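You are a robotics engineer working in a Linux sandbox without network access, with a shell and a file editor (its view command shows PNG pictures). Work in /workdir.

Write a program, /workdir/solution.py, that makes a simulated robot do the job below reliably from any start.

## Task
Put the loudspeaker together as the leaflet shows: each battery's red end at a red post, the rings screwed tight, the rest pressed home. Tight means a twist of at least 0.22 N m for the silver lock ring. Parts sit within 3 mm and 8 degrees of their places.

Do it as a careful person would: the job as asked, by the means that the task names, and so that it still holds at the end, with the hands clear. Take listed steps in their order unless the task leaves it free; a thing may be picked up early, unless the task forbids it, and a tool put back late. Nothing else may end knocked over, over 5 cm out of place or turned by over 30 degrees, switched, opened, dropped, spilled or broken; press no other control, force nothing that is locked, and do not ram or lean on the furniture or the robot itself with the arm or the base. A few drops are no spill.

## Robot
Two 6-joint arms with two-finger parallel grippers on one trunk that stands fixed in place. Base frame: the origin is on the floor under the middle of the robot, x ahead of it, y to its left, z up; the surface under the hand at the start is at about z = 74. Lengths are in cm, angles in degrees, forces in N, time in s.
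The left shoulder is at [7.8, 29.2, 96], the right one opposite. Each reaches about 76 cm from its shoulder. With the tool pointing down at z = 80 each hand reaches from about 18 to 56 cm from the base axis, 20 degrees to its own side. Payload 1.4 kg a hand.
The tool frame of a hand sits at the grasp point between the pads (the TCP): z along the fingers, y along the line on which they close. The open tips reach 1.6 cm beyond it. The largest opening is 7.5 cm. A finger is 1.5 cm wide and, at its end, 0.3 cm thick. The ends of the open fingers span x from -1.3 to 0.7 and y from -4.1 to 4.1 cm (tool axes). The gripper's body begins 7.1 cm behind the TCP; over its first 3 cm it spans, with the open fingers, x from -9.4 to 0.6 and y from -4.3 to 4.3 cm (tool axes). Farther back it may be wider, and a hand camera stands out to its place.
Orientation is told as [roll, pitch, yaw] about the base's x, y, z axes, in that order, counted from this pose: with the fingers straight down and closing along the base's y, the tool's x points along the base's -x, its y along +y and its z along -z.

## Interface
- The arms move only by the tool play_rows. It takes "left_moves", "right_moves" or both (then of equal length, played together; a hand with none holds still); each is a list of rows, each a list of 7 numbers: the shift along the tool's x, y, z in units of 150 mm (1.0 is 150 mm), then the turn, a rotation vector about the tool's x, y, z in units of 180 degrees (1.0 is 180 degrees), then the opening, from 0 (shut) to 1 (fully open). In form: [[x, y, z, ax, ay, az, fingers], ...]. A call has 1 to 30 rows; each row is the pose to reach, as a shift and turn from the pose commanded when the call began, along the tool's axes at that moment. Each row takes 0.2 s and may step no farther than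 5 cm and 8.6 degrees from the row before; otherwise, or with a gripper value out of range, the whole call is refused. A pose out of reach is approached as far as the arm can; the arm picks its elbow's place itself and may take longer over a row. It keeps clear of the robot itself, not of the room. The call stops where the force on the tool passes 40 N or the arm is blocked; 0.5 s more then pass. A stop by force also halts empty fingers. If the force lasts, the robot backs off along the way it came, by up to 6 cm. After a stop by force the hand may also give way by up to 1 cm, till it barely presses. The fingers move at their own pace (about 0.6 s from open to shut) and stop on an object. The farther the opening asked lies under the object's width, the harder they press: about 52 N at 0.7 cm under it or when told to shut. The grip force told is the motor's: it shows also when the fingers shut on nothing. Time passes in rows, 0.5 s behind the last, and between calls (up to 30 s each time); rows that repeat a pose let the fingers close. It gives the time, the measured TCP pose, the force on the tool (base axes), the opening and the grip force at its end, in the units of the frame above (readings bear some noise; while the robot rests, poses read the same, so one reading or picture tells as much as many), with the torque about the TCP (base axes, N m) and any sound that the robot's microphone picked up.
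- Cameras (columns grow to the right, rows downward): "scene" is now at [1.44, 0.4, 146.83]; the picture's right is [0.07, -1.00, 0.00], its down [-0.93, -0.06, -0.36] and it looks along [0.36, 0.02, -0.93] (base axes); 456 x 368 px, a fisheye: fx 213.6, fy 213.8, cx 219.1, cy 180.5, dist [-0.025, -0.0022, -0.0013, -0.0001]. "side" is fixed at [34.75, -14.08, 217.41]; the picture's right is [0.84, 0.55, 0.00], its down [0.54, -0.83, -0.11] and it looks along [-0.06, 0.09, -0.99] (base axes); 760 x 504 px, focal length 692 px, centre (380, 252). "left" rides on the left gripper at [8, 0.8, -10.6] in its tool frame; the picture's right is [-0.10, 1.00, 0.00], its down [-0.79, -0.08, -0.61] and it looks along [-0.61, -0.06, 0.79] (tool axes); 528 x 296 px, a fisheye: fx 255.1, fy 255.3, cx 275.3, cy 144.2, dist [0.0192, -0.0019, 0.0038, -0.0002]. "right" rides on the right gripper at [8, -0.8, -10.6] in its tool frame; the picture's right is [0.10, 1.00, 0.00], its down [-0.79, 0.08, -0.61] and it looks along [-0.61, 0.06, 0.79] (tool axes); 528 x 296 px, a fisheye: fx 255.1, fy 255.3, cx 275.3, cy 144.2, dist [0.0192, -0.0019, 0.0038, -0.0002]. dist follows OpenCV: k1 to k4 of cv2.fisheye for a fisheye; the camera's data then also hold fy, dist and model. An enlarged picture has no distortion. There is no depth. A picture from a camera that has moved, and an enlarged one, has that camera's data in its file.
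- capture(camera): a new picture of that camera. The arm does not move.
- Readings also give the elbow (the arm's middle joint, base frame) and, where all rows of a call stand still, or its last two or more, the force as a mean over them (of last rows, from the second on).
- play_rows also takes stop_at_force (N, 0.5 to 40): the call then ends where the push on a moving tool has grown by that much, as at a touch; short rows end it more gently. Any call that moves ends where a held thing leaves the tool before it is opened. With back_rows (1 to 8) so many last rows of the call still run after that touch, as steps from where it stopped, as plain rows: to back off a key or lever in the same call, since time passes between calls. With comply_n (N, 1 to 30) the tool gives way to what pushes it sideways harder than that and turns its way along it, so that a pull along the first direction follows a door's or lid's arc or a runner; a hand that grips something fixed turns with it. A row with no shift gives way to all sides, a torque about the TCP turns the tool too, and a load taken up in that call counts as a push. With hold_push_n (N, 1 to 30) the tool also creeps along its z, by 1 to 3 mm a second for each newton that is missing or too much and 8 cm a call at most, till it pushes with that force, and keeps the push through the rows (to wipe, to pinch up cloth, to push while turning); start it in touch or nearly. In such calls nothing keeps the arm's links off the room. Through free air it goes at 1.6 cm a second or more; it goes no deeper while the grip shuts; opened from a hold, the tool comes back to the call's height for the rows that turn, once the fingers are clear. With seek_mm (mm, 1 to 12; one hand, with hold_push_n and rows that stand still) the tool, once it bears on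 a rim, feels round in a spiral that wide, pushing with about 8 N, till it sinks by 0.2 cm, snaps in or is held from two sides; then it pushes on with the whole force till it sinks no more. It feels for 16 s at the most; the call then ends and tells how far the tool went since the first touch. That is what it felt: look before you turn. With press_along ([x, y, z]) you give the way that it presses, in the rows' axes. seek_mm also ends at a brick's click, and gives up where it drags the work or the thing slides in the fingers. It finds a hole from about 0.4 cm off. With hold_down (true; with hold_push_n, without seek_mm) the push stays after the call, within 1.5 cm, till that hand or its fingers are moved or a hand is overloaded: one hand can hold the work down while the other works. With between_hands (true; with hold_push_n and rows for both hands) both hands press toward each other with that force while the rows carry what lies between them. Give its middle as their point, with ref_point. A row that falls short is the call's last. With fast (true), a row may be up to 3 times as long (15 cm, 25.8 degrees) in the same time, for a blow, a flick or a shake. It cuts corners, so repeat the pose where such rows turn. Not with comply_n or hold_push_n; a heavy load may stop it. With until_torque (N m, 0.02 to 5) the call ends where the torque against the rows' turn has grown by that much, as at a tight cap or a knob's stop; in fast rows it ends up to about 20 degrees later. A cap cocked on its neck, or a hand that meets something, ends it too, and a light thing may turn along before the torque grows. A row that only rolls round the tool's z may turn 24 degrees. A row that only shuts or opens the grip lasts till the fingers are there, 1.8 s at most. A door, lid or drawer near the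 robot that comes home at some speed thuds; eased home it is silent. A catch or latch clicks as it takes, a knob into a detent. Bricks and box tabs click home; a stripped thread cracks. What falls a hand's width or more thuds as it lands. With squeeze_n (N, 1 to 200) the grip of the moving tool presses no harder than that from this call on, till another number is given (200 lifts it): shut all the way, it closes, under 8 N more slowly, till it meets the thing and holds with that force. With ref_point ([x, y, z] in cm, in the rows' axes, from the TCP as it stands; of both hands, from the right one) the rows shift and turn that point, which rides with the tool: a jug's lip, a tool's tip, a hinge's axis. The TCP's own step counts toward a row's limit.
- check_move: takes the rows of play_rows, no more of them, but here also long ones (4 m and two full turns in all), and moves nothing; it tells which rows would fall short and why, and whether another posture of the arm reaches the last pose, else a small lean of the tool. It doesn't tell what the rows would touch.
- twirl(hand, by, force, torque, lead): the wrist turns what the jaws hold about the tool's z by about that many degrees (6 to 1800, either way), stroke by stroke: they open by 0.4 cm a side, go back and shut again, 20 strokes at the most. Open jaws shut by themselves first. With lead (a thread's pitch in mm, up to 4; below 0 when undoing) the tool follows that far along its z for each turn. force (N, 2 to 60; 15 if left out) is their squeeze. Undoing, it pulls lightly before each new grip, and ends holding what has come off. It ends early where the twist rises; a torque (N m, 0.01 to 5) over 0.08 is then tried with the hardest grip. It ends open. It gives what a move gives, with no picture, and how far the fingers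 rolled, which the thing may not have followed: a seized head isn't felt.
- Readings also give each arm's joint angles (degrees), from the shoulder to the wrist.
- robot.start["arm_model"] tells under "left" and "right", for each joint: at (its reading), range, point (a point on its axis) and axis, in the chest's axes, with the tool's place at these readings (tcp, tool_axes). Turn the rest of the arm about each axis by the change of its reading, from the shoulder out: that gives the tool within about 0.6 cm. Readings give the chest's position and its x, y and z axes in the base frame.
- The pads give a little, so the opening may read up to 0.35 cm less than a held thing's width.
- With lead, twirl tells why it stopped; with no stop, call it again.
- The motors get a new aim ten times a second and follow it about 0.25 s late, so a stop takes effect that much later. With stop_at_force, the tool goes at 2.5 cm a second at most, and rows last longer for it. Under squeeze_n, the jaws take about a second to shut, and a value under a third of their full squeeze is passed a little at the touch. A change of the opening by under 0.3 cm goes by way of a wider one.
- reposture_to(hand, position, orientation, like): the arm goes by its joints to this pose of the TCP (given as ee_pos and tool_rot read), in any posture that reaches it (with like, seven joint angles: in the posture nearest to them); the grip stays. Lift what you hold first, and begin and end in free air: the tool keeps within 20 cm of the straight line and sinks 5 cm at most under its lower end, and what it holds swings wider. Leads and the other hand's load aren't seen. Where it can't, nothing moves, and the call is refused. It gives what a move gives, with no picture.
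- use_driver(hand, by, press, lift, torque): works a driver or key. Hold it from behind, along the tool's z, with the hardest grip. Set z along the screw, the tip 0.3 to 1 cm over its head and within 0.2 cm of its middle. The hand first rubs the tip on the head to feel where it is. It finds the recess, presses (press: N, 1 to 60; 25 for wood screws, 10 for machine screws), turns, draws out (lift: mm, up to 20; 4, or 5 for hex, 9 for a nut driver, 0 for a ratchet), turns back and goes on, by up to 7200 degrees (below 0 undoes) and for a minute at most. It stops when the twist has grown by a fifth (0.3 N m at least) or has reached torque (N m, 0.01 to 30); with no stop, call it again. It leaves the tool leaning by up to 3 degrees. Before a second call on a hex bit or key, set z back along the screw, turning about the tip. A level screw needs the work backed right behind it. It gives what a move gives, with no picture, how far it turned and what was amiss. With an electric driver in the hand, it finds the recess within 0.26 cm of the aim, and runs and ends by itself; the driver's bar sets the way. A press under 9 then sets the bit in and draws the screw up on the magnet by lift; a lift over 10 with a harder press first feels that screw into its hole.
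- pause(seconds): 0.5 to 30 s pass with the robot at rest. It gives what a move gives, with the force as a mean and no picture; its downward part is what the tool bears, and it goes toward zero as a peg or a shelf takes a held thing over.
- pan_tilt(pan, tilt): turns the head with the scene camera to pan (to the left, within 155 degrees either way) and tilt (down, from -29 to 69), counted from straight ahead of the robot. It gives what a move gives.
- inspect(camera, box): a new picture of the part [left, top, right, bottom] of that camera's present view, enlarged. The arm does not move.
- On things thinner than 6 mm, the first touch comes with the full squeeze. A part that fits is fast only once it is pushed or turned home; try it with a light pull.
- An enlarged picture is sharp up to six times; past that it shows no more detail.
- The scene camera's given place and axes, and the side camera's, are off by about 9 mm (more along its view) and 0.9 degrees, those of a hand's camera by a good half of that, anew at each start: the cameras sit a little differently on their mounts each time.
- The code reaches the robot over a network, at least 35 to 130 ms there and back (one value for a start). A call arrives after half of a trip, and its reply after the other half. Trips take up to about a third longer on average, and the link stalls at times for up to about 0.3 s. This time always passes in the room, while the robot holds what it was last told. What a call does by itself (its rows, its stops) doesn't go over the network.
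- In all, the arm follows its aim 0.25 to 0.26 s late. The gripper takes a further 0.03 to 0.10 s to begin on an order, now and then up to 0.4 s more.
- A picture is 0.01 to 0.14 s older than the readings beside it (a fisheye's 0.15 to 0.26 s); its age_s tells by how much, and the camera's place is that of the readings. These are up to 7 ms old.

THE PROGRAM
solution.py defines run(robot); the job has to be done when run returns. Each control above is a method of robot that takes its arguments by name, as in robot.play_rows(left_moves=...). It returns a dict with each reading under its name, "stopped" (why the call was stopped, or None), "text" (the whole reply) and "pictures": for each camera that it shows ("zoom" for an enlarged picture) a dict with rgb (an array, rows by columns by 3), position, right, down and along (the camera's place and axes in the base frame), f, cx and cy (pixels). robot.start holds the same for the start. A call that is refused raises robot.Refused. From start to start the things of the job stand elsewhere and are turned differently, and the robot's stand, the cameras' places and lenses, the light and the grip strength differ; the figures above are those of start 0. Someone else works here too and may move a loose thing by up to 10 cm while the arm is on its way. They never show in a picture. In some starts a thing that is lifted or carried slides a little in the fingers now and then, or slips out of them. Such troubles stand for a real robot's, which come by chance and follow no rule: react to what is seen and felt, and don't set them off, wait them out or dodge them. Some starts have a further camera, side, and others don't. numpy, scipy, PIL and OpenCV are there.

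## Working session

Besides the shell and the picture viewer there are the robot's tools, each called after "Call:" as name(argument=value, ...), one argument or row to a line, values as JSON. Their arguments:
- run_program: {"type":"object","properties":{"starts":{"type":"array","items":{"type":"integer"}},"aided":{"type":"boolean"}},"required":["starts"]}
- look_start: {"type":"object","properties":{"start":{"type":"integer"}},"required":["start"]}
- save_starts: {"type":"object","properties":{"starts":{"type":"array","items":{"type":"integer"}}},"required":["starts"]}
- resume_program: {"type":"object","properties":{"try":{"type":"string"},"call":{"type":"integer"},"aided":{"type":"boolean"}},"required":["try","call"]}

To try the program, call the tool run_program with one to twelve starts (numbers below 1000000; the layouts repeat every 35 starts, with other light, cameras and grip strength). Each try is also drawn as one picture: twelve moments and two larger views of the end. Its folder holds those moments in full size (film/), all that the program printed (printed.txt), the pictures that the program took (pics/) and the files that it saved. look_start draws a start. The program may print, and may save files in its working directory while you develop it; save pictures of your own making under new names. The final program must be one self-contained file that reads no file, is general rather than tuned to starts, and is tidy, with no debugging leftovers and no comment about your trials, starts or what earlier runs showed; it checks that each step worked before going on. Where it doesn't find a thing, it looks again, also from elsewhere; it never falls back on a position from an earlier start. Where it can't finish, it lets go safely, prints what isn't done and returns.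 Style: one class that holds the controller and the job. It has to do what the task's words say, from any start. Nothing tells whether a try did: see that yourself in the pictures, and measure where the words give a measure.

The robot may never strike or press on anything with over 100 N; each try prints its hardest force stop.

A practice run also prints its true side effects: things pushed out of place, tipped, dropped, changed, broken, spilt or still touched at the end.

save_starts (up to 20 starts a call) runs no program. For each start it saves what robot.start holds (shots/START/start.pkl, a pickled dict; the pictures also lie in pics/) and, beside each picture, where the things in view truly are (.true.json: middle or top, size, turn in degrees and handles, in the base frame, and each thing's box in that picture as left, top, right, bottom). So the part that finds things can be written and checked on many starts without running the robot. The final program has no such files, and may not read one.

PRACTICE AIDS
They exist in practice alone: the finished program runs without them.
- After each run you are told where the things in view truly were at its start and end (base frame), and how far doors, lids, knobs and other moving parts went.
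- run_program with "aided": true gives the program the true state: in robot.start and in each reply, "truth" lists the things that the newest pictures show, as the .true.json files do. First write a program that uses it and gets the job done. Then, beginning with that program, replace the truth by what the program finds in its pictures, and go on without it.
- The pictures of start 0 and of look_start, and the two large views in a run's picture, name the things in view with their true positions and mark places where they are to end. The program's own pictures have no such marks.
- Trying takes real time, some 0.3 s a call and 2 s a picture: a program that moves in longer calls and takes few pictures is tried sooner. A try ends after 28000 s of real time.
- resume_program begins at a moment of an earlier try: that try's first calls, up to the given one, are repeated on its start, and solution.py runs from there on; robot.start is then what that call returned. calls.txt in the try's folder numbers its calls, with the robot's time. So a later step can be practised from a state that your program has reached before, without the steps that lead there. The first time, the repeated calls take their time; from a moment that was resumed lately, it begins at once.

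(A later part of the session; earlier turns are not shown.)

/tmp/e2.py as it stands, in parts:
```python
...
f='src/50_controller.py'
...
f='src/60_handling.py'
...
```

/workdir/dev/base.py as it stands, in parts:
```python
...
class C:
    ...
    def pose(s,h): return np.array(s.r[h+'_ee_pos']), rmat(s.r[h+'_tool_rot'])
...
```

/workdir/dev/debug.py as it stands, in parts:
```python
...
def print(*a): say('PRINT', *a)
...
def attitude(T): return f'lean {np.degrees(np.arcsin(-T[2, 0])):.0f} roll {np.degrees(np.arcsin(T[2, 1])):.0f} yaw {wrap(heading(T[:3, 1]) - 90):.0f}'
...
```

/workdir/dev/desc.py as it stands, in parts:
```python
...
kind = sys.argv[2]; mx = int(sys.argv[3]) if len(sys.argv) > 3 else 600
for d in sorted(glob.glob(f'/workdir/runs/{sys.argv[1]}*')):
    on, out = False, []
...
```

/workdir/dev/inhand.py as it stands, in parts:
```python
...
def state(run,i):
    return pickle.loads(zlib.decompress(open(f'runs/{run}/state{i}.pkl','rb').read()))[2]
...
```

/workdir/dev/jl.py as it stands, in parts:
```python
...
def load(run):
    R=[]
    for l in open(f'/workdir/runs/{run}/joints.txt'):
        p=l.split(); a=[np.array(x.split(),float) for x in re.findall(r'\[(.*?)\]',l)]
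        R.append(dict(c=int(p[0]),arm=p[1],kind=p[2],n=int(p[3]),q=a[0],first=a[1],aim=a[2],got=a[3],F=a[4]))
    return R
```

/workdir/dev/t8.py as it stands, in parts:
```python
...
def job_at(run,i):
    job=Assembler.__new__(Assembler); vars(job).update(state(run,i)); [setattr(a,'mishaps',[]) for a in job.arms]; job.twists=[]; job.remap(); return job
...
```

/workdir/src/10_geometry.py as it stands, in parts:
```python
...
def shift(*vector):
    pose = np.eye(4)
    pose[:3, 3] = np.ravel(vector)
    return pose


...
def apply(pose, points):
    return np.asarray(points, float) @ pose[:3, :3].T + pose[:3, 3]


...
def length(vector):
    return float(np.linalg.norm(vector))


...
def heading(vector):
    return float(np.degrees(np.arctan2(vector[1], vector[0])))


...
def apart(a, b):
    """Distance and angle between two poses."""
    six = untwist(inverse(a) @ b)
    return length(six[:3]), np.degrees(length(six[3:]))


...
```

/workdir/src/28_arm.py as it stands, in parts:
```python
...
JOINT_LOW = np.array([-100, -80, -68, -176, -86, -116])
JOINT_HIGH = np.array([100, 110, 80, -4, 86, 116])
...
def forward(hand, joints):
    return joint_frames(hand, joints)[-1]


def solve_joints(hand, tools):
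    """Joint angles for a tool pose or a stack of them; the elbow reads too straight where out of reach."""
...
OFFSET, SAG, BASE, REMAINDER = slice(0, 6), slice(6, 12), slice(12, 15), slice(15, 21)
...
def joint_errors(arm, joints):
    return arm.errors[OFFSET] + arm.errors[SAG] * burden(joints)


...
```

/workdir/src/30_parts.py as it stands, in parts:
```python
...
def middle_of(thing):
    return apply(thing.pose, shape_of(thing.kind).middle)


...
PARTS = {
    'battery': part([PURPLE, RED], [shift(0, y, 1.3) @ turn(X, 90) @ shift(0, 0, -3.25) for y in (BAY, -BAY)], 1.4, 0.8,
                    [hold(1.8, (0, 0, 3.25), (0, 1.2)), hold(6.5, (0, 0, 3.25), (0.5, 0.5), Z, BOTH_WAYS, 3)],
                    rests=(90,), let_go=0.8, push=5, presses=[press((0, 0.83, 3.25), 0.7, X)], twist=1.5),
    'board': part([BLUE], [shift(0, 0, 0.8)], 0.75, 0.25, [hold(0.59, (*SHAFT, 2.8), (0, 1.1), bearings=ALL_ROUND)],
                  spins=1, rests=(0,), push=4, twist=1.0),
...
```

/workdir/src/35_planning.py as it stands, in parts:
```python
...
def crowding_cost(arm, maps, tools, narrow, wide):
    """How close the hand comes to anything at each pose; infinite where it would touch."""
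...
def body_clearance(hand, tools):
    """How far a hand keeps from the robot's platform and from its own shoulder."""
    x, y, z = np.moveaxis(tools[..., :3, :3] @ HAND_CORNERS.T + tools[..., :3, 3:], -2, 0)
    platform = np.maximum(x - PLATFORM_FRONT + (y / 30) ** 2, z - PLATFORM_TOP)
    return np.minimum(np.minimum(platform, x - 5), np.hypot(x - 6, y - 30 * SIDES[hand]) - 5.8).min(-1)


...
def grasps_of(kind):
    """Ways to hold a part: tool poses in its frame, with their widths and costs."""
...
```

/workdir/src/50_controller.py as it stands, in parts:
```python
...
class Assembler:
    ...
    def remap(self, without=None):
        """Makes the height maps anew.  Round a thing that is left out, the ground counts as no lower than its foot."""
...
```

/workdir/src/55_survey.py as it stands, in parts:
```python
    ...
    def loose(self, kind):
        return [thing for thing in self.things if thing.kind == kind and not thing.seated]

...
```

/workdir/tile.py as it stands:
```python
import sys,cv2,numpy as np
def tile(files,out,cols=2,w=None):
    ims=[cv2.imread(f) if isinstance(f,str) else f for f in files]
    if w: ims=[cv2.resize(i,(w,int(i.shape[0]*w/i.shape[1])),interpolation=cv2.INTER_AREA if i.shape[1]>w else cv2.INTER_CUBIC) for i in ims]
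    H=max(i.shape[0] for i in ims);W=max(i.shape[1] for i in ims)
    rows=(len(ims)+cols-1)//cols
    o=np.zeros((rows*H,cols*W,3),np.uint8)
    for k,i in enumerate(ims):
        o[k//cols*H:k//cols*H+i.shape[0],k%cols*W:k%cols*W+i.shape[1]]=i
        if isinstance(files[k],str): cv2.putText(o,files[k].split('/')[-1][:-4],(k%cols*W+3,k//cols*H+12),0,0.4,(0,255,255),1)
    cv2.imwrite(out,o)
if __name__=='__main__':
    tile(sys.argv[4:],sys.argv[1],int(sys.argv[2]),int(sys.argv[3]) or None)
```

View /workdir/v.png

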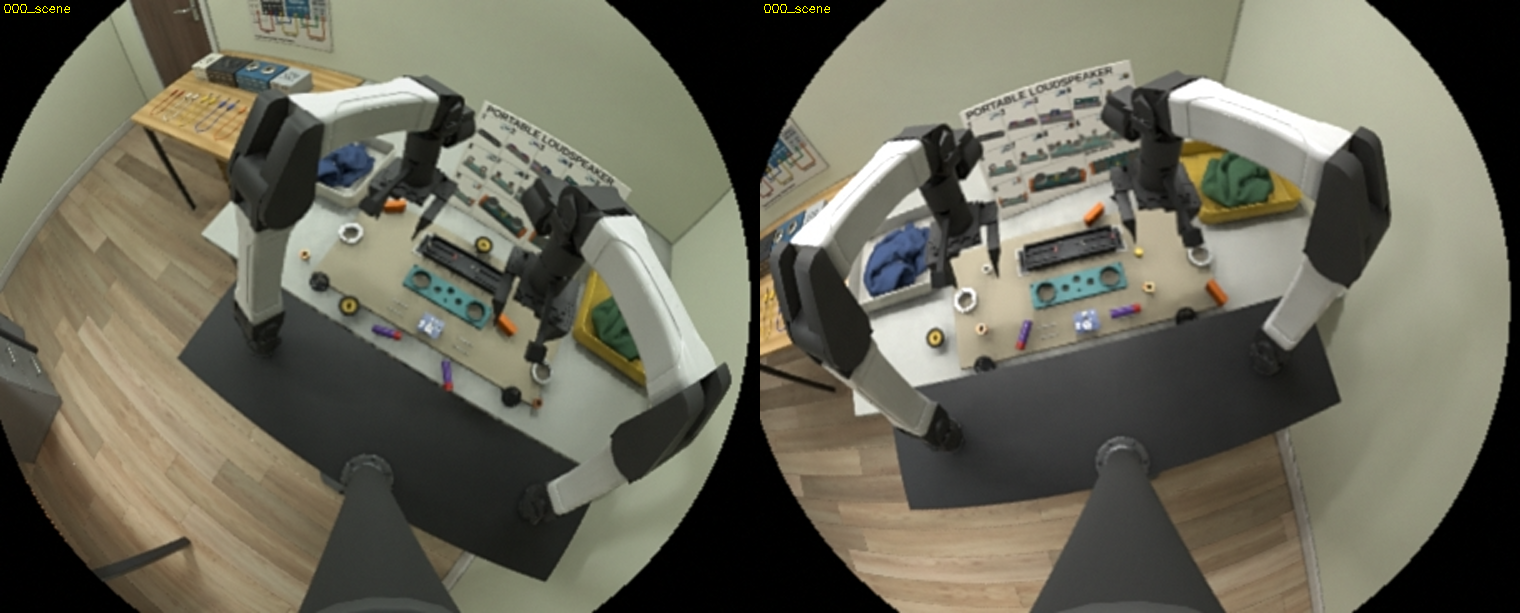

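```bash
cd /workdir; cat dev/t8.py; sed -n 20,88p src/25_gripper.py; sed -n 80,148p src/28_arm.py; grep -h "meet the robot" runs/0*/log.txt | sed 's/^\[[0-9]* [0-9]*s\]//' | cut -c1-140 | sort | uniq -c | sort -rn | head -5
```

```text
exec(open('dev/inhand.py').read())
def job_at(run,i):
    job=Assembler.__new__(Assembler); vars(job).update(state(run,i)); [setattr(a,'mishaps',[]) for a in job.arms]; job.twists=[]; job.remap(); return job
def show(job,th):
    job.remap(without=th)
    for arm in job.arms:
        g=grasps_of(th.kind); c,p=job.stances(arm,th.kind,th.pose,g,1.2); k=(c+g.costs).argmin()
        r=rough_grasps(arm,th); rc=job.stances(arm,th.kind,th.pose,r,1.2)[0] if len(r.tools) else np.array([np.inf])
        print(' ',arm.name,f'{c[k]:.1f}',attitude(p[k]@g.tools[k]),'rough',len(r.tools),f'{rc.min():.1f}','base',arm.errors[BASE],'e3',arm.errors[2].round(1))
if __name__=='__main__' and len(sys.argv)>3:
    job=job_at(sys.argv[1],int(sys.argv[2]))
    for th in job.loose(sys.argv[3]): print(middle_of(th),job.case.pose[:3,3],job.ground[cells_of(middle_of(th))]); show(job,th)
    return points, np.vstack(tangents), np.full(len(points), 0.12), np.zeros((len(points), 3), np.float32)


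def box_corners(xs, ys, zs):
    return np.array([(x, y, z) for x in xs for y in ys for z in zs], float)


def gripper_pieces(opening):
    """Convex pieces, as corners in the tool frame: two tips, two finger roots and the slide."""
    pieces = []
    for sections in zip(FINGER_SECTIONS, FINGER_SECTIONS[1:]):
        for side in (1, -1):
            pieces.append(np.vstack([box_corners((back, front), side * (opening / 2 + np.array([0, thick])), [z])
                                     for z, back, front, thick in sections]))
    half = max(4.6, opening / 2 + 2.8)
    return pieces + [box_corners((-9.4, 0.9), (-half, half), (-5.5, -9.5))]


def mask_convex(view, pieces, margin):
    """Marks what convex pieces cover, and `margin` pixels round them, as unusable."""
    for corners in pieces:
        hull = cv2.convexHull(project(view, corners).clip(-9000, 9000).astype(np.int32))
        cv2.fillConvexPoly(view.usable, hull, 0)
        cv2.polylines(view.usable, [hull], True, 0, 2 * margin + 1)


HAND_CORNERS = np.vstack([box_corners((6.6, 9.4), (-2.1, 2.1), (-9.2, -12.2)), gripper_pieces(7.5)[-1],
                          box_corners((-8, -0.5), (-3.5, 3.5), [-21]), box_corners([0], (-4, 4), [1.6])])
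CAMERA_BODY = box_corners((-0.85, 0, 0.85), (-0.85, 0.85), (-1.8, -0.85, 0.1))


def filled(corners, gap):
    """Points on the sides of a box with eight corners, about `gap` apart."""
    grid = corners.reshape(2, 2, 2, 3)
    counts = [int(np.linalg.norm(np.diff(grid, axis=k), axis=-1).max() / gap) + 2 for k in range(3)]
    blends = [np.c_[np.linspace(1, 0, n), np.linspace(0, 1, n)] for n in counts]
    points = np.einsum('ai,bj,ck,ijkd->abcd', *blends, grid)
    side = np.ones(counts, bool)
    side[1:-1, 1:-1, 1:-1] = False
    return points[side]


@lru_cache(None)
def gripper_points(narrow, wide):
    """Points on the fingertips and on the rest of the hand while the jaws move between two openings."""
    tips, rest = [], [filled(gripper_pieces(wide)[-1], 2.0), filled(box_corners((-8, -0.5), (-3.5, 3.5), (-10, -21)), 3.6),
                      np.linspace((1, 0, -11.2), (6.5, 0, -11.2), 6)]
    for side in (1, -1):
        for z in np.arange(1.62, -5.6, -0.3):
            back, front, thick = (np.interp(-z, *np.array(FINGER_SECTIONS).T[[0, k]] * [[-1], [1]]) for k in (1, 2, 3))
            xs = np.linspace(back, front, 4 if z > 1.5 else 3)
            if z > -1.2:
                tips += [(x, side * (wide / 2 + thick), z) for x in xs]
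                tips += [(x, side * narrow / 2, z) for x in (xs if z > 1.5 else (back, front))]
            elif round(z / 0.3) % 2:
                rest.append([(x, side * y, z) for x in xs for y in (narrow / 2, wide / 2 + thick)])
    return np.array(tips), np.vstack(rest)


def hand_points(arm, narrow, wide):
    """The gripper's points, with those of this arm's camera added to the rest."""
    tips, rest = gripper_points(round(narrow, 1), round(wide, 1))
    return tips, np.vstack([rest, apply(arm.mount, CAMERA_BODY)])


def depth_in_finger(points):
    """How far points lie inside the outline of a finger's face."""
    x, z = points[..., 0], points[..., 2]
    return np.minimum(np.minimum(0.63 - x, 1.6 - z), 0.744 * (x + 0.47) + 0.668 * (1.6 - z))
def friction(joints):
    """How far each joint trails its command."""
    return np.array([0.28, 0.6, 0.5, 0.55, 0.5, 0.5]) + np.array([0, 1.0, 0.25, 0, 0, 0]) * np.abs(burden(joints))


def joint_errors(arm, joints):
    return arm.errors[OFFSET] + arm.errors[SAG] * burden(joints)


def true_joints(arm):
    return arm.joints + joint_errors(arm, arm.joints)


def true_tool(arm):
    tool = shift(arm.errors[BASE]) @ forward(arm.name, true_joints(arm))
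    return motion_about(tool[:3, 3], arm.errors[REMAINDER]) @ tool


def true_joints_for(arm, tool):
    return solve_joints(arm.name, shift(-arm.errors[BASE]) @ motion_about(tool[:3, 3], -arm.errors[REMAINDER]) @ tool)


def read_joints_for(arm, tool):
    true = true_joints_for(arm, tool)
    return true - joint_errors(arm, true - joint_errors(arm, true - arm.errors[OFFSET]))


def swung_up(arm, tool, height):
    """The pose from which the shoulder alone lowers the tool by `height` to `tool`."""
    motion = jacobian(arm.name, true_joints_for(arm, tool), tool[:3, 3] - arm.errors[BASE])[:, 1]
    return motion_about(tool[:3, 3], motion * height / motion[2]) @ tool


def jacobian(hand, joints, point):
    """Shift of a point on the tool (cm) and the tool's turn for each radian of each joint."""
    frames = joint_frames(hand, joints)
    axes = [frame[:3, :3] @ axis for frame, (_, axis) in zip(frames, LINKS)]
    return np.array([np.r_[np.cross(axis, point - frame[:3, 3]), axis] for frame, axis in zip(frames, axes)]).T


def joint_effects(arm, point):
    return np.radians(jacobian(arm.name, true_joints(arm), point - arm.errors[BASE]))


def wind_up(effects, force, torque=0.0):
    """By how much the soft joints must be led to give a force, and a torque about the vertical."""
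    return np.degrees(np.r_[np.array(force) / 100, 0, 0, torque] @ effects) / STIFFNESS


def error_effects(arm, point):
    """How each of an arm's errors shifts and turns the hand about a point."""
    per_degree = joint_effects(arm, point)
    remainder = np.eye(6)
    remainder[:3, 3:] = np.cross(np.eye(3), point - true_tool(arm)[:3, 3]).T
    return np.hstack([per_degree, per_degree * burden(arm.joints), np.eye(6, 3), remainder])


def fewest_joints(effects, miss):
    """Joint steps that remove most of a miss (in tolerances), leaving coarse or needless joints alone."""
    scatter = np.array([0.07, 0.2, 0.35, 0.06, 0.06, 0.08])
    best = np.inf, None
    for choice in range(1, 64):
        used = (choice >> np.arange(6)) % 2 == 1
        step = np.zeros(6)
        step[used] = np.linalg.solve(effects[:, used].T @ effects[:, used] + 0.15 * np.eye(used.sum()),
                                     effects[:, used].T @ miss)
        cost = length(miss - effects @ step) ** 2 + length(effects * scatter * used) ** 2 * 0.5
        best = min(best, (cost + 0.15 * step @ step + 0.03 * used.sum(), step), key=lambda item: item[0])
    return best[1]
      5   !! left hand out of reach, approached as far as the arm can: row 9 (row 9: the arm would meet the robot's body; short by 1.3 cm and 3.0 de
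      3   !! left hand out of reach, approached as far as the arm can: row 9 (row 9: the arm would meet the robot's body; short by 1.2 cm and 3.0 de
      2   !! left hand out of reach, approached as far as the arm can: row 9 (row 9: the arm would meet the robot's body; short by 1.1 cm and 3.0 de
      1   !! right hand out of reach, approached as far as the arm can: row 5 (row 5: the arm would meet the robot's body; short by 0.4 cm and 0.0 d
      1   !! right hand out of reach, approached as far as the arm can: row 4 (row 4: the arm would meet the robot's body; short by 2.0 cm and 2.0 d
```

```bash
cd /workdir; export OMP_NUM_THREADS=1 OPENBLAS_NUM_THREADS=1; cat dev/inhand.py | head -20; cat > dev/t20.py <<'EOF'
exec(open('dev/t8.py').read().split("if __name__")[0])
def why(job,th):
    job.remap(without=th); g=grasps_of(th.kind)
    for arm in job.arms:
        print(arm.name,'errors',arm.errors[:15].round(1))
        poses=np.array([th.pose@s for s in PARTS[th.kind].spins])
        T=(poses[None]@g.tools[:,None]).reshape(-1,4,4); W=np.repeat(g.widths,len(poses))
        ok=(T[:,2,2]<-.5)&(np.abs(T[:,2,1])<.6); T,W=T[ok],W[ok]
        true=solve_joints(arm.name,shift(-arm.errors[BASE])@T); read=true-joint_errors(arm,true)
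        room=np.minimum(read-JOINT_LOW,JOINT_HIGH-read); ok=room.min(1)>2
        print('  all',len(T),'reach',ok.sum(),'limits',(room<2).sum(0))
        T,W,read=T[ok],W[ok],read[ok]
        cr=np.zeros(len(T))
        for w in np.unique(W): cr[W==w]=crowding_cost(arm,job.maps,T[W==w],w,min(w+1.2,7.5))
        c1=body_clearance(arm.name,forward(arm.name,read)); c2=body_clearance(arm.name,T)
        print('  free',np.isfinite(cr).sum())
        for name,sel in ('free',np.isfinite(cr)),('any',np.ones(len(T),bool)):
            idx=np.flatnonzero(sel); idx=idx[np.argsort(-np.minimum(c1,c2+2)[idx])]; seen=[]
            for k in idx:
                if all(apart(T[k],T[j])[1]>30 for j in seen):
                    seen.append(k); print('   ',name,f'w {W[k]} clear {c1[k]:.1f} true {c2[k]:.1f} crowd {cr[k]:.1f}',attitude(T[k]),read[k].round(0))
                if len(seen)>2: break
for run,i,kind in (('021_start47',1,'battery'),('021_start42',9,'grille')):
    job=job_at(run,i)
    for th in job.loose(kind): print(run,middle_of(th),job.case.pose[:3,3],th.pose[:3,2]); why(job,th)
EOF
python3 dev/t20.py
```

```text
exec(open('dev/off.py').read())
import zlib
def state(run,i):
    return pickle.loads(zlib.decompress(open(f'runs/{run}/state{i}.pkl','rb').read()))[2]
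def shots(run,word,kind):
    calls=[int(l.split()[0]) for l in open(f'runs/{run}/calls.txt') if 'inspect' in l]; files=sorted(glob.glob(f'runs/{run}/pics/*_zoom.json'),key=lambda f:int(f.split('/')[-1].split('_')[0]))
    F=dict(zip(calls,files)); st=state(run,1); hand=None
    for l in open(f'runs/{run}/log.txt'):
        if '] choose ' in l: hand=l.split()[3]
        if word in l and f' {kind} ' in l and int(l.split()[0][1:]) in F:
            f=F[int(l.split()[0][1:])]; p=json.load(open(f)); p['rgb']=cv2.imread(f[:-4]+'png')[...,::-1]
            arm=st['arms'][hand=='right']; v=seen_from(view_of(p),arm.mount); v.image*=arm.gains
            w=float(l.split(' w ')[1].split()[0]); mask_convex(v,gripper_pieces(w),3); yield v,l
def compare(kind,models,guesses,runs):
    S=[build_shape(m,.1) for m in models]; ims=[]
    for run in runs:
        for v,l in shots(run,'fix_in_hand',kind):
            E=edge_source([(S[0],np.eye(4))],backdrop=AIR); m=S[0].middle
            st=search_pose(v,E,guesses,m,S[0].radius,2.0,.06)[:4]
            f0=max((best_fit(v,E,[p],covariance(1,10),.2,m,p) for p in st),key=lambda f:f.support); out=f'{run[4:]} {apply(f0.pose,m)}'
021_start47 [21.74 -4.25 74.91] [47.15  4.35 75.1 ] [-0.8  -0.59 -0.01]
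left errors [-0.2  0.1  0.2  3.4 -0.5 -0.9  0.   0.   0.2  0.4  0.4  0.1  1.5 -0.6  0.1]
  all 14820 reach 3097 limits [    0     0   790  3321     0 11460]
  free 383
    free w 1.8 clear 1.7 true 2.4 crowd 6.0 lean -17 roll 10 yaw 37 [-52.  46.   9. -48. -17.  89.]
    free w 1.8 clear 1.6 true 2.0 crowd 6.0 lean 41 roll -10 yaw -143 [-53.  45.   9. -47. -41. -89.]
    free w 1.8 clear -1.3 true -1.6 crowd 2.0 lean 6 roll -10 yaw 36 [-63.  29.  32. -74.   8. 100.]
    any w 1.8 clear 3.2 true 3.5 crowd inf lean -36 roll 0 yaw 36 [-42.  47.  17. -60. -35.  77.]
    any w 1.8 clear 3.0 true 3.7 crowd inf lean -35 roll 30 yaw 37 [-42.  68. -16. -19. -35.  79.]
    any w 1.8 clear 3.0 true 3.6 crowd inf lean 40 roll -30 yaw -143 [-49.  64. -20. -14. -45. -94.]
right errors [ 0.1  0.6  0.5  4.  -1.3  2.6  0.   0.1  0.1  0.6  0.3 -0.   1.8 -0.6 -0.1]
  all 14820 reach 12403 limits [   5    0  368  830    0 1938]
  free 6904
    free w 1.8 clear 1.3 true 2.4 crowd 6.0 lean -17 roll 10 yaw 37 [ 52.  45.   9. -45.  15. -15.]
    free w 6.5 clear 1.1 true 1.4 crowd 6.0 lean 50 roll -0 yaw 126 [ 40.  26.  47. -83.  51.  82.]
    free w 6.5 clear 0.1 true -0.7 crowd 2.0 lean 18 roll -0 yaw 126 [ 59.  21.  41. -75.  18.  63.]
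    any w 1.8 clear 2.8 true 3.7 crowd inf lean -30 roll 30 yaw 37 [ 46.  67. -20. -16.  31.   8.]
    any w 1.8 clear 2.3 true 3.0 crowd inf lean -35 roll -10 yaw 36 [ 56.  70. -30.  -9.   5. -24.]
    any w 6.5 clear 1.3 true 0.9 crowd inf lean 56 roll -0 yaw 126 [ 36.  31.  46. -82.  58.  88.]
021_start42 [21.74 25.02 75.21] [44.34  1.18 75.1 ] [-0.38  0.    0.92]
left errors [ 0.6  0.5  0.7  6.8 -0.8  0.9  0.   0.1  0.6  0.9  0.3  0.1  5.6  1.2  0. ]
  all 4868 reach 1458 limits [ 598  170 2215   71    0 1687]
  free 291
    free w 4.7 clear 0.9 true 4.2 crowd 5.0 lean -31 roll 1 yaw -2 [-17.  34.  43. -54.  -6.  12.]
    free w 4.7 clear 0.2 true 2.8 crowd 2.0 lean -27 roll -11 yaw 26 [  4.  26.  56. -66. -18.  14.]
    free w 4.7 clear -0.5 true 2.3 crowd 6.0 lean -28 roll 12 yaw -30 [-38.  34.  42. -54.   7.  11.]
    any w 4.7 clear 1.7 true 5.1 crowd inf lean -50 roll -3 yaw 8 [ -8.  53.  29. -40. -13.   7.]
    any w 4.7 clear 0.7 true 3.3 crowd 2.0 lean -26 roll 4 yaw -11 [-25.  29.  46. -57.  -1.  13.]
    any w 4.7 clear 0.4 true 2.1 crowd 1.0 lean -20 roll -7 yaw 17 [ -5.  20.  58. -69. -13.  17.]
right errors [-0.1 -0.   0.3 -1.   0.2 -2.7  0.   0.3  0.3  0.4  0.1 -0.1  2.   0.8  0.2]
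  all 4868 reach 1132 limits [   0    0 2930 2039    0 1762]
  free 270
    free w 4.7 clear 1.8 true 1.7 crowd 3.0 lean -21 roll 8 yaw -20 [ 65.  78. -57. -27.  21. -82.]
    free w 4.7 clear 0.2 true 0.2 crowd 1.0 lean 33 roll -8 yaw 160 [ 70.  72. -50. -30.  33.  92.]
    free w 4.7 clear -1.3 true -1.1 crowd 5.0 lean 40 roll -20 yaw 120 [ 73.  49.   6. -98.  19.  50.]
    any w 4.7 clear 1.8 true 2.9 crowd inf lean -27 roll 8 yaw -20 [ 63.  84. -66. -23.  27. -80.]
    any w 4.7 clear 1.2 true 3.3 crowd inf lean -57 roll 12 yaw -30 [ 58.  88. -54. -41.  59. -82.]
    any w 4.7 clear 0.3 true 0.7 crowd inf lean 44 roll -8 yaw 160 [ 66.  79. -59. -24.  45.  98.]
```

```bash
cd /workdir; export OMP_NUM_THREADS=1 OPENBLAS_NUM_THREADS=1; cat > dev/t21.py <<'EOF'
exec(open('dev/t8.py').read().split("if __name__")[0])
for d in sorted(glob.glob('runs/021_*'))+sorted(glob.glob('runs/019_*')):
    i=max(int(f.split('state')[1][:-4]) for f in glob.glob(d+'/state*.pkl'))
    s=state(d[5:],i); c=s['case'].pose
    e=c[:2,3]-[round((c[0,3]-2.2)/5)*5+2.2, round((c[1,3]-.2)/5)*5+.2]
    print(d[5:],i,e.round(1),f'{heading(c[:3,0]):.1f}',*[f"| {a.errors[:6].round(1)} {(a.errors[BASE]-np.r_[e,0]).round(1)}" for a in s['arms']])
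EOF
python3 dev/t21.py | sed 's/  */ /g; s/\[ /[/g'
```

```text
021_start36 15 [-0.1 0.9] 0.1 | [-0.4 0.3 -0.6 2.8 1.2 -2.2] [0.9 -0.3 0. ] | [0.1 -0.1 0.2 -2.1 -0.1 -0.1] [-0.7 -0.2 0.3]
021_start37 3 [-0.1 0.3] -0.4 | [-0.1 0.1 0.1 1.8 -0.6 -2.8] [1.1 0.1 0.2] | [0.4 -0. 0.2 -0.3 -1.5 1.3] [-0.1 0.3 -0.1]
021_start38 3 [0.8 -0.9] -0.5 | [-0.4 0.3 -1.2 -3.5 0.9 1.6] [-2.8 0.3 0. ] | [-0.5 0.1 -0.7 -2.2 0.4 -3.1] [-1.5 -0.2 0.1]
021_start39 9 [-0.7 1.5] 0.8 | [0.4 -0.1 -0.3 -2.5 0.3 2.4] [-1.4 -0.1 0.4] | [0.5 0.1 -0.3 -3.5 -0.9 -0.9] [-2.1 -0.5 0.2]
021_start40 15 [-0.4 0.5] -0.2 | [-0.1 0.2 -0.2 3.7 0.1 0.6] [1.8 0.3 -0. ] | [-0.4 -0.2 0.3 -0.5 1.5 2.7] [0.1 -0.1 0.2]
021_start42 9 [2.1 1. ] -0.1 | [0.6 0.5 0.7 6.8 -0.8 0.9] [3.5 0.2 0. ] | [-0.1 -0. 0.3 -1. 0.2 -2.7] [-0.1 -0.2 0.2]
021_start43 15 [0.6 -2.3] -0.2 | [-0.3 -0.3 -0.1 -0.5 1.1 5.3] [-0.1 0.3 0.1] | [-0.1 0.2 -0.4 -0.7 -0.2 -6.8] [-0.7 -0.3 0.2]
021_start44 15 [-1.3 -1. ] -0.4 | [-0.7 -0.2 0.1 -0.8 0.5 0.1] [0. 0.5 0.1] | [-0.5 0. -0.4 1.3 0.6 1.8] [0.3 0.1 0. ]
021_start47 1 [-0. -0.8] -0.0 | [-0.2 0.1 0.2 3.4 -0.5 -0.9] [1.5 0.3 0.1] | [0.1 0.6 0.5 4. -1.3 2.6] [1.9 0.3 -0.1]
021_start48 15 [1.4 -0.3] -0.4 | [-0.6 -0. -0.3 2.5 0.6 -1. ] [1.3 0.2 0. ] | [0. 0. -0. -0.7 -0.9 0.5] [-0.6 0.4 0. ]
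021_start49 15 [-2.2 1.2] -0.3 | [-0.5 0.1 -0.4 2.8 -0. -0.2] [1.4 0.5 0. ] | [-0.2 -0.3 -0.4 2.2 -1.3 3.1] [0.8 0.8 -0. ]
021_start51 15 [2. -1.9] -0.7 | [-1.1 -0.1 -0.2 0.7 1.6 -4.3] [0.9 0.1 0.1] | [-0.5 0. 0.2 2.5 -1. -2.8] [0.9 0.4 -0. ]
019_start10 15 [-1.7 0.1] 0.2 | [-0.6 -0.2 0.2 -0.3 2.5 -1.6] [0. -0.5 0.2] | [0.5 -0.2 0.3 -1. -2.1 -4.1] [-0.1 -0.1 0.4]
019_start12 11 [0.9 -0.5] -0.1 | [-0.4 0.2 0.1 3.4 -0.7 -0.8] [1.7 0.4 -0. ] | [0.1 0.4 0.1 4.6 -1.3 2. ] [2. 0. -0.]
019_start14 15 [1.7 -2. ] -0.7 | [-1. -0. -0.1 2.2 0.1 -0.1] [1.6 0.9 0.2] | [-0.5 -0.1 -0.2 1.8 -1.5 3.1] [0.5 1.2 0.1]
019_start15 15 [0.3 1.1] -0.4 | [0.1 -0.1 -0.3 -3.4 -0.6 0.7] [-1.5 0.5 0.1] | [-0.6 0. 0.4 2.9 0.8 -3.4] [1.5 -0.3 0. ]
019_start17 15 [-0. 0.7] 0.6 | [0.8 0.3 0.1 0.2 -1. -0. ] [0. -0.2 0.2] | [0.3 -0.4 0.1 -2.8 0.9 1.6] [-0.8 -0.5 0.2]
019_start18 15 [-1.2 1.2] 0.4 | [0.6 -0. 0.1 0.7 -1. -1.4] [0.2 -0.2 0.1] | [0.2 -0.1 0.4 -0.8 0.6 0.4] [0.1 -0.5 0.4]
019_start19 15 [0.3 1.4] 0.2 | [-0.1 0.2 -0.6 2.9 1.3 4.7] [0.8 -0.1 -0.1] | [0.6 -0.1 0. -0.9 -1.1 -1. ] [0.1 -0.3 0.3]
019_start2 15 [-0.7 1.3] 0.9 | [0.9 -0.2 -0.3 1.8 -0.5 -2.4] [0.3 -0.7 0.1] | [1.1 -0.1 -0.3 0.2 -1.3 1.6] [0.4 -0.5 -0.1]
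019_start3 12 [-0.6 -1.6] -0.6 | [-1.2 0.7 -2.4 -1.8 1.3 2.4] [-2.4 1.2 0. ] | [-0.8 -0.2 -0.2 -2.3 0.3 -2.9] [-1.3 0.4 0.2]
019_start4 15 [0.1 -0.2] -0.1 | [-0.2 -0.1 -0.1 -2. 0.1 2.1] [-0.8 0.4 0.3] | [0.1 0.2 -1. -4.1 -1.2 -1.3] [-2.2 0. 0.2]
019_start6 15 [0. -1.] -0.8 | [-1.5 -0.2 0.1 -0.1 2.5 1.8] [0.5 0.4 0.1] | [-0.5 -0.1 0. -1.7 -1.1 -0.9] [-1. 0.6 0.2]
019_start7 15 [0.8 0.4] -0.1 | [0.4 0.2 0.5 7.2 -0.8 1.2] [3.5 0.2 -0.2] | [-0.2 0. 0.2 -1.2 0.3 -2.4] [-0.3 -0.3 0.3]
```

```bash
cd /workdir; export OMP_NUM_THREADS=1 OPENBLAS_NUM_THREADS=1; cat > dev/lowers.py <<'EOF'
exec(open('dev/off.py').read())
import re
num=lambda s:np.array(s.split(),float)
rows=[]
for d in sorted(glob.glob(f'runs/{sys.argv[1]}*')):
    J={}
    for l in open(d+'/joints.txt'):
        m=re.match(r'(\d+) (\w) (\w+) (\d+) from \[(.*?)\] first \[(.*?)\] aim \[(.*?)\] got \[(.*?)\] F \[(.*?)\]',l)
        if m: J[int(m[1])]=(m[2],m[3],int(m[4]),*[num(m[k]) for k in range(5,10)])
    kind=None
    for l in open(d+'/log.txt'):
        if 'STEP' in l: kind=l.split()[5]
        m=re.match(r'\[(\d+) .*observe .*OFF \[(.*?)\]',l)
        if m and (c:=int(m[1])+1) in J and J[c][1:3]==('drive',4) and c+1 in J and J[c+1][1]=='bear':
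            h,_,_,q,first,aim,got,F=J[c]; hand='left' if h=='l' else 'right'; o=num(m[2])[:3]
            tip=lambda q:apply(forward(hand,q),(0,0,1.5))
            want=(aim[1]-first[1])/.6; e=np.eye(6)[1]
            pw=o+tip(q+want*e)-tip(q); p1=o+tip(q+got)-tip(q); p2=o+tip(q+got+J[c+1][6])-tip(q)
            rows.append((kind,d[-2:],c,q[2],want,got[1],pw,p1,p2,F[2]))
for kind in PARTS:
    R=[r for r in rows if r[0]==kind]
    if kind in sys.argv[2:]:
        for r in R: print(f'{r[0]} {r[1]} {r[2]} J3 {r[3]:.0f} want {r[4]:.2f} got {r[5]:.2f} plan {r[6]} low {r[7]} bear {r[8]} Fz {r[9]}'.replace('  ',' '))
    a=np.array([[r[4]-r[5],length(r[7][:2]),length(r[8][:2]),r[7][0],r[8][0],r[7][2]-PARTS[kind].mouth,r[8][2]-PARTS[kind].mouth] for r in R])
    print(kind,len(R),'short,|low|,|bear|,xlow,xbear,hlow,hbear mean',a.mean(0),'sd',a.std(0))
EOF
python3 dev/lowers.py 021 grille baffle | grep -v "baffle 3[78] [3-9][0-9][0-9]\|baffle 3[78] 1[0-9][0-9][0-9]" | sed 's/\([ []-*\)0\./\1./g'
```

```text
battery 45 short,|low|,|bear|,xlow,xbear,hlow,hbear mean [ .53  .16  .17 -.03  .05 -.06 -.13] sd [.37 .08 .09 .13 .1  .31 .44]
board 12 short,|low|,|bear|,xlow,xbear,hlow,hbear mean [ .29  .11  .08 -.04  .04 -.27 -.55] sd [.16 .06 .05 .07 .04 .13 .23]
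baffle 36 343 J3 -24 want .83 got .58 plan [-.33 .04 1.92] low [-.27 -.  2.15] bear [-.1  .15 1.32] Fz 2.0
baffle 37 216 J3 -17 want 1.33 got .97 plan [-.15 .03 1.91] low [-.07 .04 2.18] bear [-.1 -.13 2.22] Fz 2.0
baffle 38 272 J3 -40 want 1.12 got .83 plan [-.18 -.01 1.97] low [-.13 .02 2.19] bear [.06 .29 2.2 ] Fz 2.0
baffle 39 290 J3 -44 want 1.08 got .55 plan [-.28 .16 1.95] low [-.17 .18 2.37] bear [-.1  .15 1.64] Fz 3.0
baffle 40 202 J3 -18 want 2.08 got 1.65 plan [-.17 -.06 1.93] low [-.09 -.02 2.19] bear [-.2 -.1  1.07] Fz 2.0
baffle 42 479 J3 -25 want 2.27 got 2.46 plan [-.09 -.13 1.96] low [-.17 -.12 1.8 ] bear [-.09 .07 .82] Fz 1.0
baffle 43 213 J3 -23 want 1.27 got 1.33 plan [-.15 .03 1.93] low [-.21 .01 1.84] bear [-.08 -.06 1.46] Fz 2.0
baffle 43 239 J3 -23 want 1.32 got .56 plan [-.13 .05 1.93] low [-.2  .06 2.27] bear [.07 .01 2.27] Fz 4.0
baffle 44 225 J3 -42 want 1.28 got .82 plan [-.12 .03 1.95] low [-.05 .  2.28] bear [.21 .03 2.14] Fz 1.0
baffle 48 212 J3 -37 want 1.85 got 1.41 plan [-.09 .2  1.87] low [-.01 .22 2.23] bear [-.15 .17 .77] Fz 2.0
baffle 49 194 J3 -18 want 1.88 got 1.64 plan [-.03 -.08 1.87] low [ .02 -.09 2.04] bear [-.01 .01 1.65] Fz .0
baffle 51 211 J3 -35 want 1.33 got .56 plan [-.18 .06 1.93] low [-.15 .13 2.34] bear [-.17 .07 2.35] Fz 2.0
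baffle 77 short,|low|,|bear|,xlow,xbear,hlow,hbear mean [ .37  .14  .25 -.03  .09 -.09 -.16] sd [.3  .09 .18 .13 .23 .19 .39]
woofer 14 short,|low|,|bear|,xlow,xbear,hlow,hbear mean [ .13  .17  .1  -.15  .03 -.46 -.71] sd [.19 .08 .09 .08 .1  .12 .18]
ring 18 short,|low|,|bear|,xlow,xbear,hlow,hbear mean [ .17  .13  .1  -.11 -.01 -.43 -.71] sd [.19 .05 .06 .06 .07 .17 .28]
grille 36 615 J3 -35 want 1.57 got 1.01 plan [-.01 .08 -.05] low [.06 .05 .39] bear [ .03 -.05 .48] Fz 2.0
grille 36 661 J3 -25 want 1.23 got .80 plan [-.13 -.11 -.02] low [-.01 -.07 .43] bear [.41 .18 .43] Fz 4.0
grille 36 685 J3 -27 want 1.22 got .83 plan [-.05 -.14 . ] low [ .06 -.12 .37] bear [ .14 -.01 .43] Fz 3.0
grille 36 696 J3 -29 want 1.12 got .69 plan [-.  -.08 .01] low [ .12 -.07 .41] bear [ .11 -.02 .46] Fz 4.0
grille 36 709 J3 -31 want 1.47 got 1.15 plan [-.32 -.09 .02] low [-.25 -.06 .34] bear [-.03 -.05 .48] Fz 3.0
grille 36 722 J3 -29 want .88 got .45 plan [-.14 .05 .02] low [-.06 .15 .43] bear [.14 .18 .4 ] Fz 2.0
grille 36 772 J3 -44 want 1.43 got .71 plan [-.1 -.03 -. ] low [ .12 -.  .72] bear [.09 .18 .73] Fz 2.0
grille 36 842 J3 -19 want 1.32 got .63 plan [-.06 -.  . ] low [.16 .07 .7 ] bear [.16 .2 .76] Fz 5.0
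grille 36 860 J3 -20 want 1.32 got .91 plan [-.24 .03 .08] low [.06 .15 .72] bear [.12 .12 .81] Fz 2.0
grille 36 875 J3 -20 want 1.23 got .57 plan [-.17 -.03 .07] low [.04 .14 .74] bear [.13 .08 .78] Fz 3.0
grille 36 901 J3 -21 want 1.42 got .73 plan [-.21 -.14 -.01] low [.15 .03 .75] bear [.2 .12 .81] Fz 3.0
grille 36 921 J3 -20 want 1.07 got .34 plan [-.14 .18 -.01] low [.05 .26 .7 ] bear [.3 .24 .68] Fz 2.0
grille 36 936 J3 -20 want 1.42 got .43 plan [-.36 -.11 .07] low [-.12 .02 1.03] bear [.12 .12 .85] Fz 4.0
grille 36 983 J3 -36 want 1.80 got 1.48 plan [-.07 -.09 -.01] low [-.01 -.06 .29] bear [.07 .07 .24] Fz 2.0
grille 39 581 J3 -35 want 1.10 got 1.09 plan [-.11 .02 -.01] low [-.06 -.09 .15] bear [ .06 -.04 .18] Fz 3.0
grille 39 622 J3 -38 want 1.17 got .87 plan [-.09 -.1  .02] low [ .03 -.09 .39] bear [.13 .04 .43] Fz 4.0
grille 40 495 J3 -31 want 1.63 got 1.63 plan [ .02 .01 -.06] low [-.05 -.  -.09] bear [.07 .01 .1 ] Fz 2.0
grille 40 532 J3 -24 want 1.70 got 1.75 plan [-.08 -.05 -.02] low [-.02 -.03 -.02] bear [ .03 .08 -. ] Fz 2.0
grille 42 763 J3 -39 want 1.43 got 1.38 plan [-.04 -.05 -. ] low [ .01 -.03 .09] bear [ .14 -.09 .15] Fz 2.0
grille 43 547 J3 -32 want 1.25 got 1.03 plan [-.03 .06 -.01] low [.  .03 .16] bear [ .05 -.  .26] Fz 3.0
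grille 43 589 J3 -39 want 1.53 got 1.16 plan [-.05 -.08 -.03] low [-.01 .03 .19] bear [-.03 .22 .27] Fz 2.0
grille 44 501 J3 -36 want 1.50 got 1.17 plan [-.33 .07 . ] low [-.13 .06 .11] bear [-.03 -.03 .13] Fz 1.0
grille 44 544 J3 -27 want 2.02 got 1.78 plan [-.1  .01 -.06] low [-.02 .05 .15] bear [ .1 -.02 .27] Fz 2.0
grille 48 512 J3 -43 want 1.28 got 1.01 plan [-.09 -.1 -.05] low [-.01 -.06 .31] bear [ .06 -.01 .28] Fz 3.0
grille 48 560 J3 -48 want 1.27 got .74 plan [-.08 .14 -.04] low [-.04 .03 .27] bear [ .04 -.02 .26] Fz 4.0
grille 49 491 J3 -29 want 1.50 got 1.29 plan [-.1  .01 -.06] low [-.05 -.13 .17] bear [-.04 -.2  .2 ] Fz 2.0
grille 49 547 J3 -24 want 1.18 got .91 plan [-.07 .  -.05] low [-.02 .11 .17] bear [ .04 -.01 .2 ] Fz 2.0
grille 51 502 J3 -32 want 1.02 got .96 plan [-.32 .24 -. ] low [-.1  .13 .28] bear [.01 .02 .19] Fz 2.0
grille 51 563 J3 -43 want 1.47 got 1.26 plan [-.11 .06 -.03] low [-.04 .02 .19] bear [ .2 -.03 .19] Fz 3.0
grille 51 764 J3 -11 want 1.80 got 1.69 plan [-.13 -.03 -.07] low [-.09 -.04 .01] bear [ .04 -.05 .04] Fz 1.0
grille 30 short,|low|,|bear|,xlow,xbear,hlow,hbear mean [ .36  .11  .14 -.01  .1  -.05 -.02] sd [.25 .06 .1  .09 .1  .27 .25]
tweeter 17 short,|low|,|bear|,xlow,xbear,hlow,hbear mean [ .35  .12  .16  .02  .05 -.17 -.23] sd [.2  .09 .1  .11 .13 .09 .17]
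tube 7 short,|low|,|bear|,xlow,xbear,hlow,hbear mean [ .35  .1   .13  .03  .1  -.18 -.5 ] sd [.13 .06 .08 .09 .06 .1  .4 ]
knob 7 short,|low|,|bear|,xlow,xbear,hlow,hbear mean [ .22  .09  .07 -.05  .02 -.3  -.64] sd [.17 .02 .04 .02 .07 .11 .26]
bumper 22 short,|low|,|bear|,xlow,xbear,hlow,hbear mean [ .54  .15  .2   .08  .1  -.07 -.33] sd [.39 .09 .12 .13 .13 .37 .64]
```

```bash
cd /workdir; for k in tweeter tube knob bumper; do python3 dev/desc.py 021 $k 2000 | sed -E 's/ r-?[0-9.]+ -?[0-9.]+ -?[0-9.]+\|/|/g; s/M\[[^]]*\]T/M/g; s/021_start//; s/PICK //' | cut -c1-330; echo; done; python3 tile.py v.png 4 400 runs/021_start39/f{183,189,191,193}.jpg runs/021_start36/f{202,204,221,233}.jpg
```

```text
36 r -23 -9 123 0N.92 0N.47 0N.08 0N.06 2N.06 PICK r 42 0 60 |O .17 -.05 2.02| 0N1.06 2N.68 2N.65 1W.68 4N.35 4N.37 7N.31 SNAP 10N-.04 M [-. -.05 .05] tilt 0
36 l 36 0 -60 |O .05 .05 1.19| 0N.96 2N.52 |O . -.06 .57| M [.1 .05 .55] tilt 0 0N.74 2N.63 2N.60 4N.52 7N.51 SNAP 10N.08 M [.1 .05 .05] tilt 0
40 r 18 0 90 |O .25 .17 1.87| 0N.64 0N.55 2N.53 4N.45 7N.37 SNAP 10N.01 M [. .05 .05] tilt 0
40 r -0 0 100 |O .29 .33 1.61| 0N1.06 2N.97 1W.84 |O -.01 -.05 .86| |O .33 .27 2.01| 0N.78 2N.70 1W.65 4N.49 4N.48 SNAP 7N.16 M [. .05 .05] tilt 1
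43 r 48 0 60 |O .21 .16 1.92| 0N.76 2N.62 2N.62 1W.55 |O .1 .14 .62| M [-. .05 .65] tilt 0 0N.86 2N.79 4N.70 7N.58 7N.57 10N.40 10N.34 SNAP 14N.27 M [-. .05 .15] tilt 7
43 l 36 0 -70 |O .19 -.12 1.81| 0N.61 0N.57 2N.45 2N.44 4N.31 4N.31 SNAP 7N-.07 M [-. -.05 .05] tilt 0
44 r 36 0 60 |O .16 .05 1.52| 0N.73 0N.69 2N.60 1W.69 4N.53 4N.51 7N.35 |O .05 .1 .39| M [. .05 .45] tilt 0 0N.68 2N.64 4N.56 SNAP 7N.19 M [. .05 .05] tilt 0
44 l 24 0 -70 |O .18 -.13 1.73| 0N.62 0N.62 2N.57 1W.50 4N.40 |O .03 -.09 .42| M [. .05 .45] tilt 1 0N.56 2N.51 4N.43 SNAP 7N.11 M [. .05 .05] tilt 0
48 l 54 0 50 |O .26 -.06 1.76| 0N.63 0N.66 2N.59 1W.61 4N.34 |O .02 .05 .54| M [. .05 .55] tilt 0 0N.76 2N.58 2N.56 4N.50 7N.41 SNAP 10N.04 M [. .05 .05] tilt 0
48 l 36 0 -60 |O .2 -.1 1.73| 0N.69 2N.47 2N.32 2N.31 SNAP 4N-.14 M [. .05 .05] tilt 0
49 r 30 0 60 |O .25 .13 1.83| 0N.69 0N.61 2N.40 2N.37 4N.35 7N.27 SNAP 10N-.12 M [. .05 .05] tilt 0
49 l 42 0 -60 |O .08 -.13 1.72| 0N.69 0N.72 2N.51 2N.48 4N.32 4N.27 7N.12 SNAP 7N-.26 M [. -.05 .05] tilt 0
51 r -12 0 -81 |O .5 .14 1.83| 0N1.05 2N.95 1W.83 |O .01 .01 .88| |O .08 .01 1.55| 0N.83 2N.78 1W.78 |O . .01 .76| |O .42 -.04 1.7| 0N1.14 2N.89 2N.70 2N.67 1W.71 4N.61 3W.56 SNAP 7N.12 M [. -.05 .05] tilt 1
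51 l 36 0 -91 |O .16 -.04 1.59| 0N.67 0N.53 0N.53 2N.47 4N.26 4N.24 7N.24 SNAP 10N-.11 M [. -.05 .05] tilt 0

36 r 48 0 10 |O .2 .14 2.32| 0N1.26 2N.92 2N.22 |O .07 .04 .2| M [. . .12] tilt 0 SNAP 0N.29 M [. . .02] tilt 0
40 r 12 0 30 |O .27 .1 2.05| 0N1.07 2N-.01 SNAP 2N-.14 POP |O -.05 .13 -.09| SNAP M [. . .02] tilt 0
43 l 30 0 -30 |O .46 -.03 2.31| 0N1.35 2N1.23 2N1.17 1W.79 2N.18 |O . -.01 .17| M [-. . .12] tilt 0 SNAP M [-. . .02] tilt 0
44 l 30 0 -0 |O .16 -.08 1.92| 0N.49 0N.38 0N.35 2N.08 SNAP 2N-.01 M [. . .02] tilt 0
48 l 36 0 -30 |O .19 .02 1.89| 0N1.34 2N.90 2N.78 |O .04 -.06 .71| M [-. . .12] tilt 0 SNAP 0N.25 M [-. .1 .02] tilt 0
49 l 36 0 -20 |O .14 .01 1.9| 0N.33 |O -.01 . .3| M [. -. .12] tilt 0 SNAP M [.1 -. .02] tilt 0
51 l 24 0 -41 |O .15 -.15 2.32| 0N.64 0N.27 0N.10 0N.08 SNAP 2N-.06 M [. . .02] tilt 0

36 r 36 0 10 |O .23 .16 2.17| 0N.69 0N.40 0N.45 SNAP 2N-.03 M [-. . -.07] tilt 0
40 r -18 0 140 |O .19 .16 1.89| 0N.13 0N.01 SNAP 0N-.06 M [-. . -.07] tilt 0
43 l 24 0 -30 |O .19 -.25 2.| 0N-.04 0N-.06 SNAP 2N-.20 M [-. . -.07] tilt 0
44 r 36 0 -0 |O .15 .24 1.95| 0N.54 0N.34 0N.30 SNAP 2N-.11 M [. . -.07] tilt 0
48 l 48 0 -0 |O .18 -.16 1.82| 0N.57 0N.51 2N-.11 SNAP 2N-.26 M [-. .1 -.07] tilt 0
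49 <knob does not sit in the fingers as it should> 0N.89 0N.54 0N.19 0N-.20 0N-.58 0N-.61 2N-.58 r 24 0 20 |O .23 .08 1.78| 0N.39 0N.06 0N-.04 SNAP 0N-.13 M [-. -.1 -.07] tilt 0
51 r 54 0 -1 |O .25 .16 2.| 0N.71 0N.68 2N.26 2N-.07 SNAP 2N-.19 M [-. . -.07] tilt 0

36 l 36 0 -90 |O .57 -.02 4.48| 0N2.41 2N2.38 1W2.32 |O -.08 -.18 2.3| |O .48 -.29 3.93| 0N1.03 0N.31 0N.04 0N.05 SNAP 2N-.11 M [. -.02 .] tilt 0
36 r 42 0 90 |O .47 .05 4.06| 0N2.41 2N2.39 1W2.09 2N1.44 2N.83 2N.07 SNAP 2N-.07 M [-. .02 .] tilt 0
40 l 24 0 -90 |O .54 -.26 3.95| 0N1.45 0N1.10 0N1.04 2N.73 2N.26 2N-.08 SNAP 2N-.19 M [.1 .08 .] tilt 0
40 r 18 0 -60 0N.99 0N.50 0N.14 0N-.14 0N-.17 2N-.13 PICK r 54 0 90 |O .57 .01 3.92| 0N1.85 0N1.73 0N1.59 0N1.48 0N1.29 0N1.27 2N.61 2N.11 SNAP 2N-.03 POP M [. .02 .] tilt 0 SNAP M [. .02 .] tilt 0
43 l 36 0 -90 |O .58 -.1 4.01| 0N1.29 0N.88 0N.70 0N.68 2N.01 SNAP 2N-.10 M [-. -.02 .] tilt 0
43 r 48 0 90 |O .51 .16 4.02| 0N1.45 0N1.47 2N1.06 2N.35 SNAP 2N-.07 M [-. .02 .] tilt 0
44 l 30 0 -90 |O .61 -.06 4.04| 0N2.49 2N2.42 1W2.47 |O .57 -.15 2.52| |O .43 -.01 3.81| 0N2.05 0N1.93 0N1.91 2N1.07 2N.42 SNAP 2N-.06 M [. .08 .] tilt 0
44 r 42 0 -0 |O .41 .34 3.74| 0N3.15 2N3.04 2N3.05 1W3.14 |O .3 .25 3.13| |O .58 .21 4.1| 0N2.36 2N2.25 2N2.21 1W2.21 |O .22 .07 2.26| |O .67 .33 4.02| 0N2.25 2N2.03 2N1.70 2N1.53 |O .25 .1 1.55| M [. .12 .1] tilt 0 SNAP M [. .12 .] tilt 0
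48 l 24 0 -0 |O .48 -.08 4.04| 0N1.74 0N1.74 2N1.23 |O -.02 -.01 1.31| M [. -.02 .1] tilt 0 SNAP M [. -.02 .] tilt 0
48 <arm was stopped> l False 0N.36 0N.15 0N.12 2N.07 PICK r 42 0 -0 |O .38 .18 3.94| 0N3.20 2N3.10 1W3.15 |O .27 .15 3.21| |O .37 .23 4.07| 0N3.14 2N3.05 1W3.14 |O .25 .35 3.2| |O .52 .19 4.04| 0N1.32 |O .08 .03 1.29| M [. .02 .1] tilt 0 0N.41 SNAP 2N.16 M [.1 .12 .] tilt 0
49 l 36 0 -90 |O .61 -.2 4.46| 0N1.81 0N1.82 2N1.43 2N.53 2N-.02 SNAP 2N-.12 M [. -.02 .] tilt 0
49 r 42 0 -60 0N.81 0N.49 0N.19 0N.00 0N-.01 2N-.03 PICK r 54 0 90 |O .41 -.04 3.8| 0N2.34 2N2.32 1W2.43 |O .07 -.16 2.44| |O .41 .01 3.99| 0N1.77 0N1.52 0N1.36 0N1.34 2N1.15 2N.98 2N.82 2N.65 2N.54 2N.41 2N.33 4N-.01 SNAP 4N-.16 POP M [. .02 .] tilt 0 SNAP M [. .02 .] tilt 0
51 r 30 0 60 0N.89 0N.74 0N.54 0N.59 2N.19 2N.16 PICK l 54 0 -91 |O .54 -.24 4.05| 0N3.19 2N3.10 1W3.16 |O .25 -.3 3.18| |O .54 -.1 3.84| 0N2.22 0N2.18 2N1.90 2N1.33 2N.81 2N.13 SNAP 2N-.05 M [. -.02 .] tilt 0
51 r 54 0 89 |O .71 -.02 4.03| 0N1.95 0N1.74 0N1.69 2N1.07 2N.40 SNAP 2N-.10 M [. .02 .] tilt 0
```

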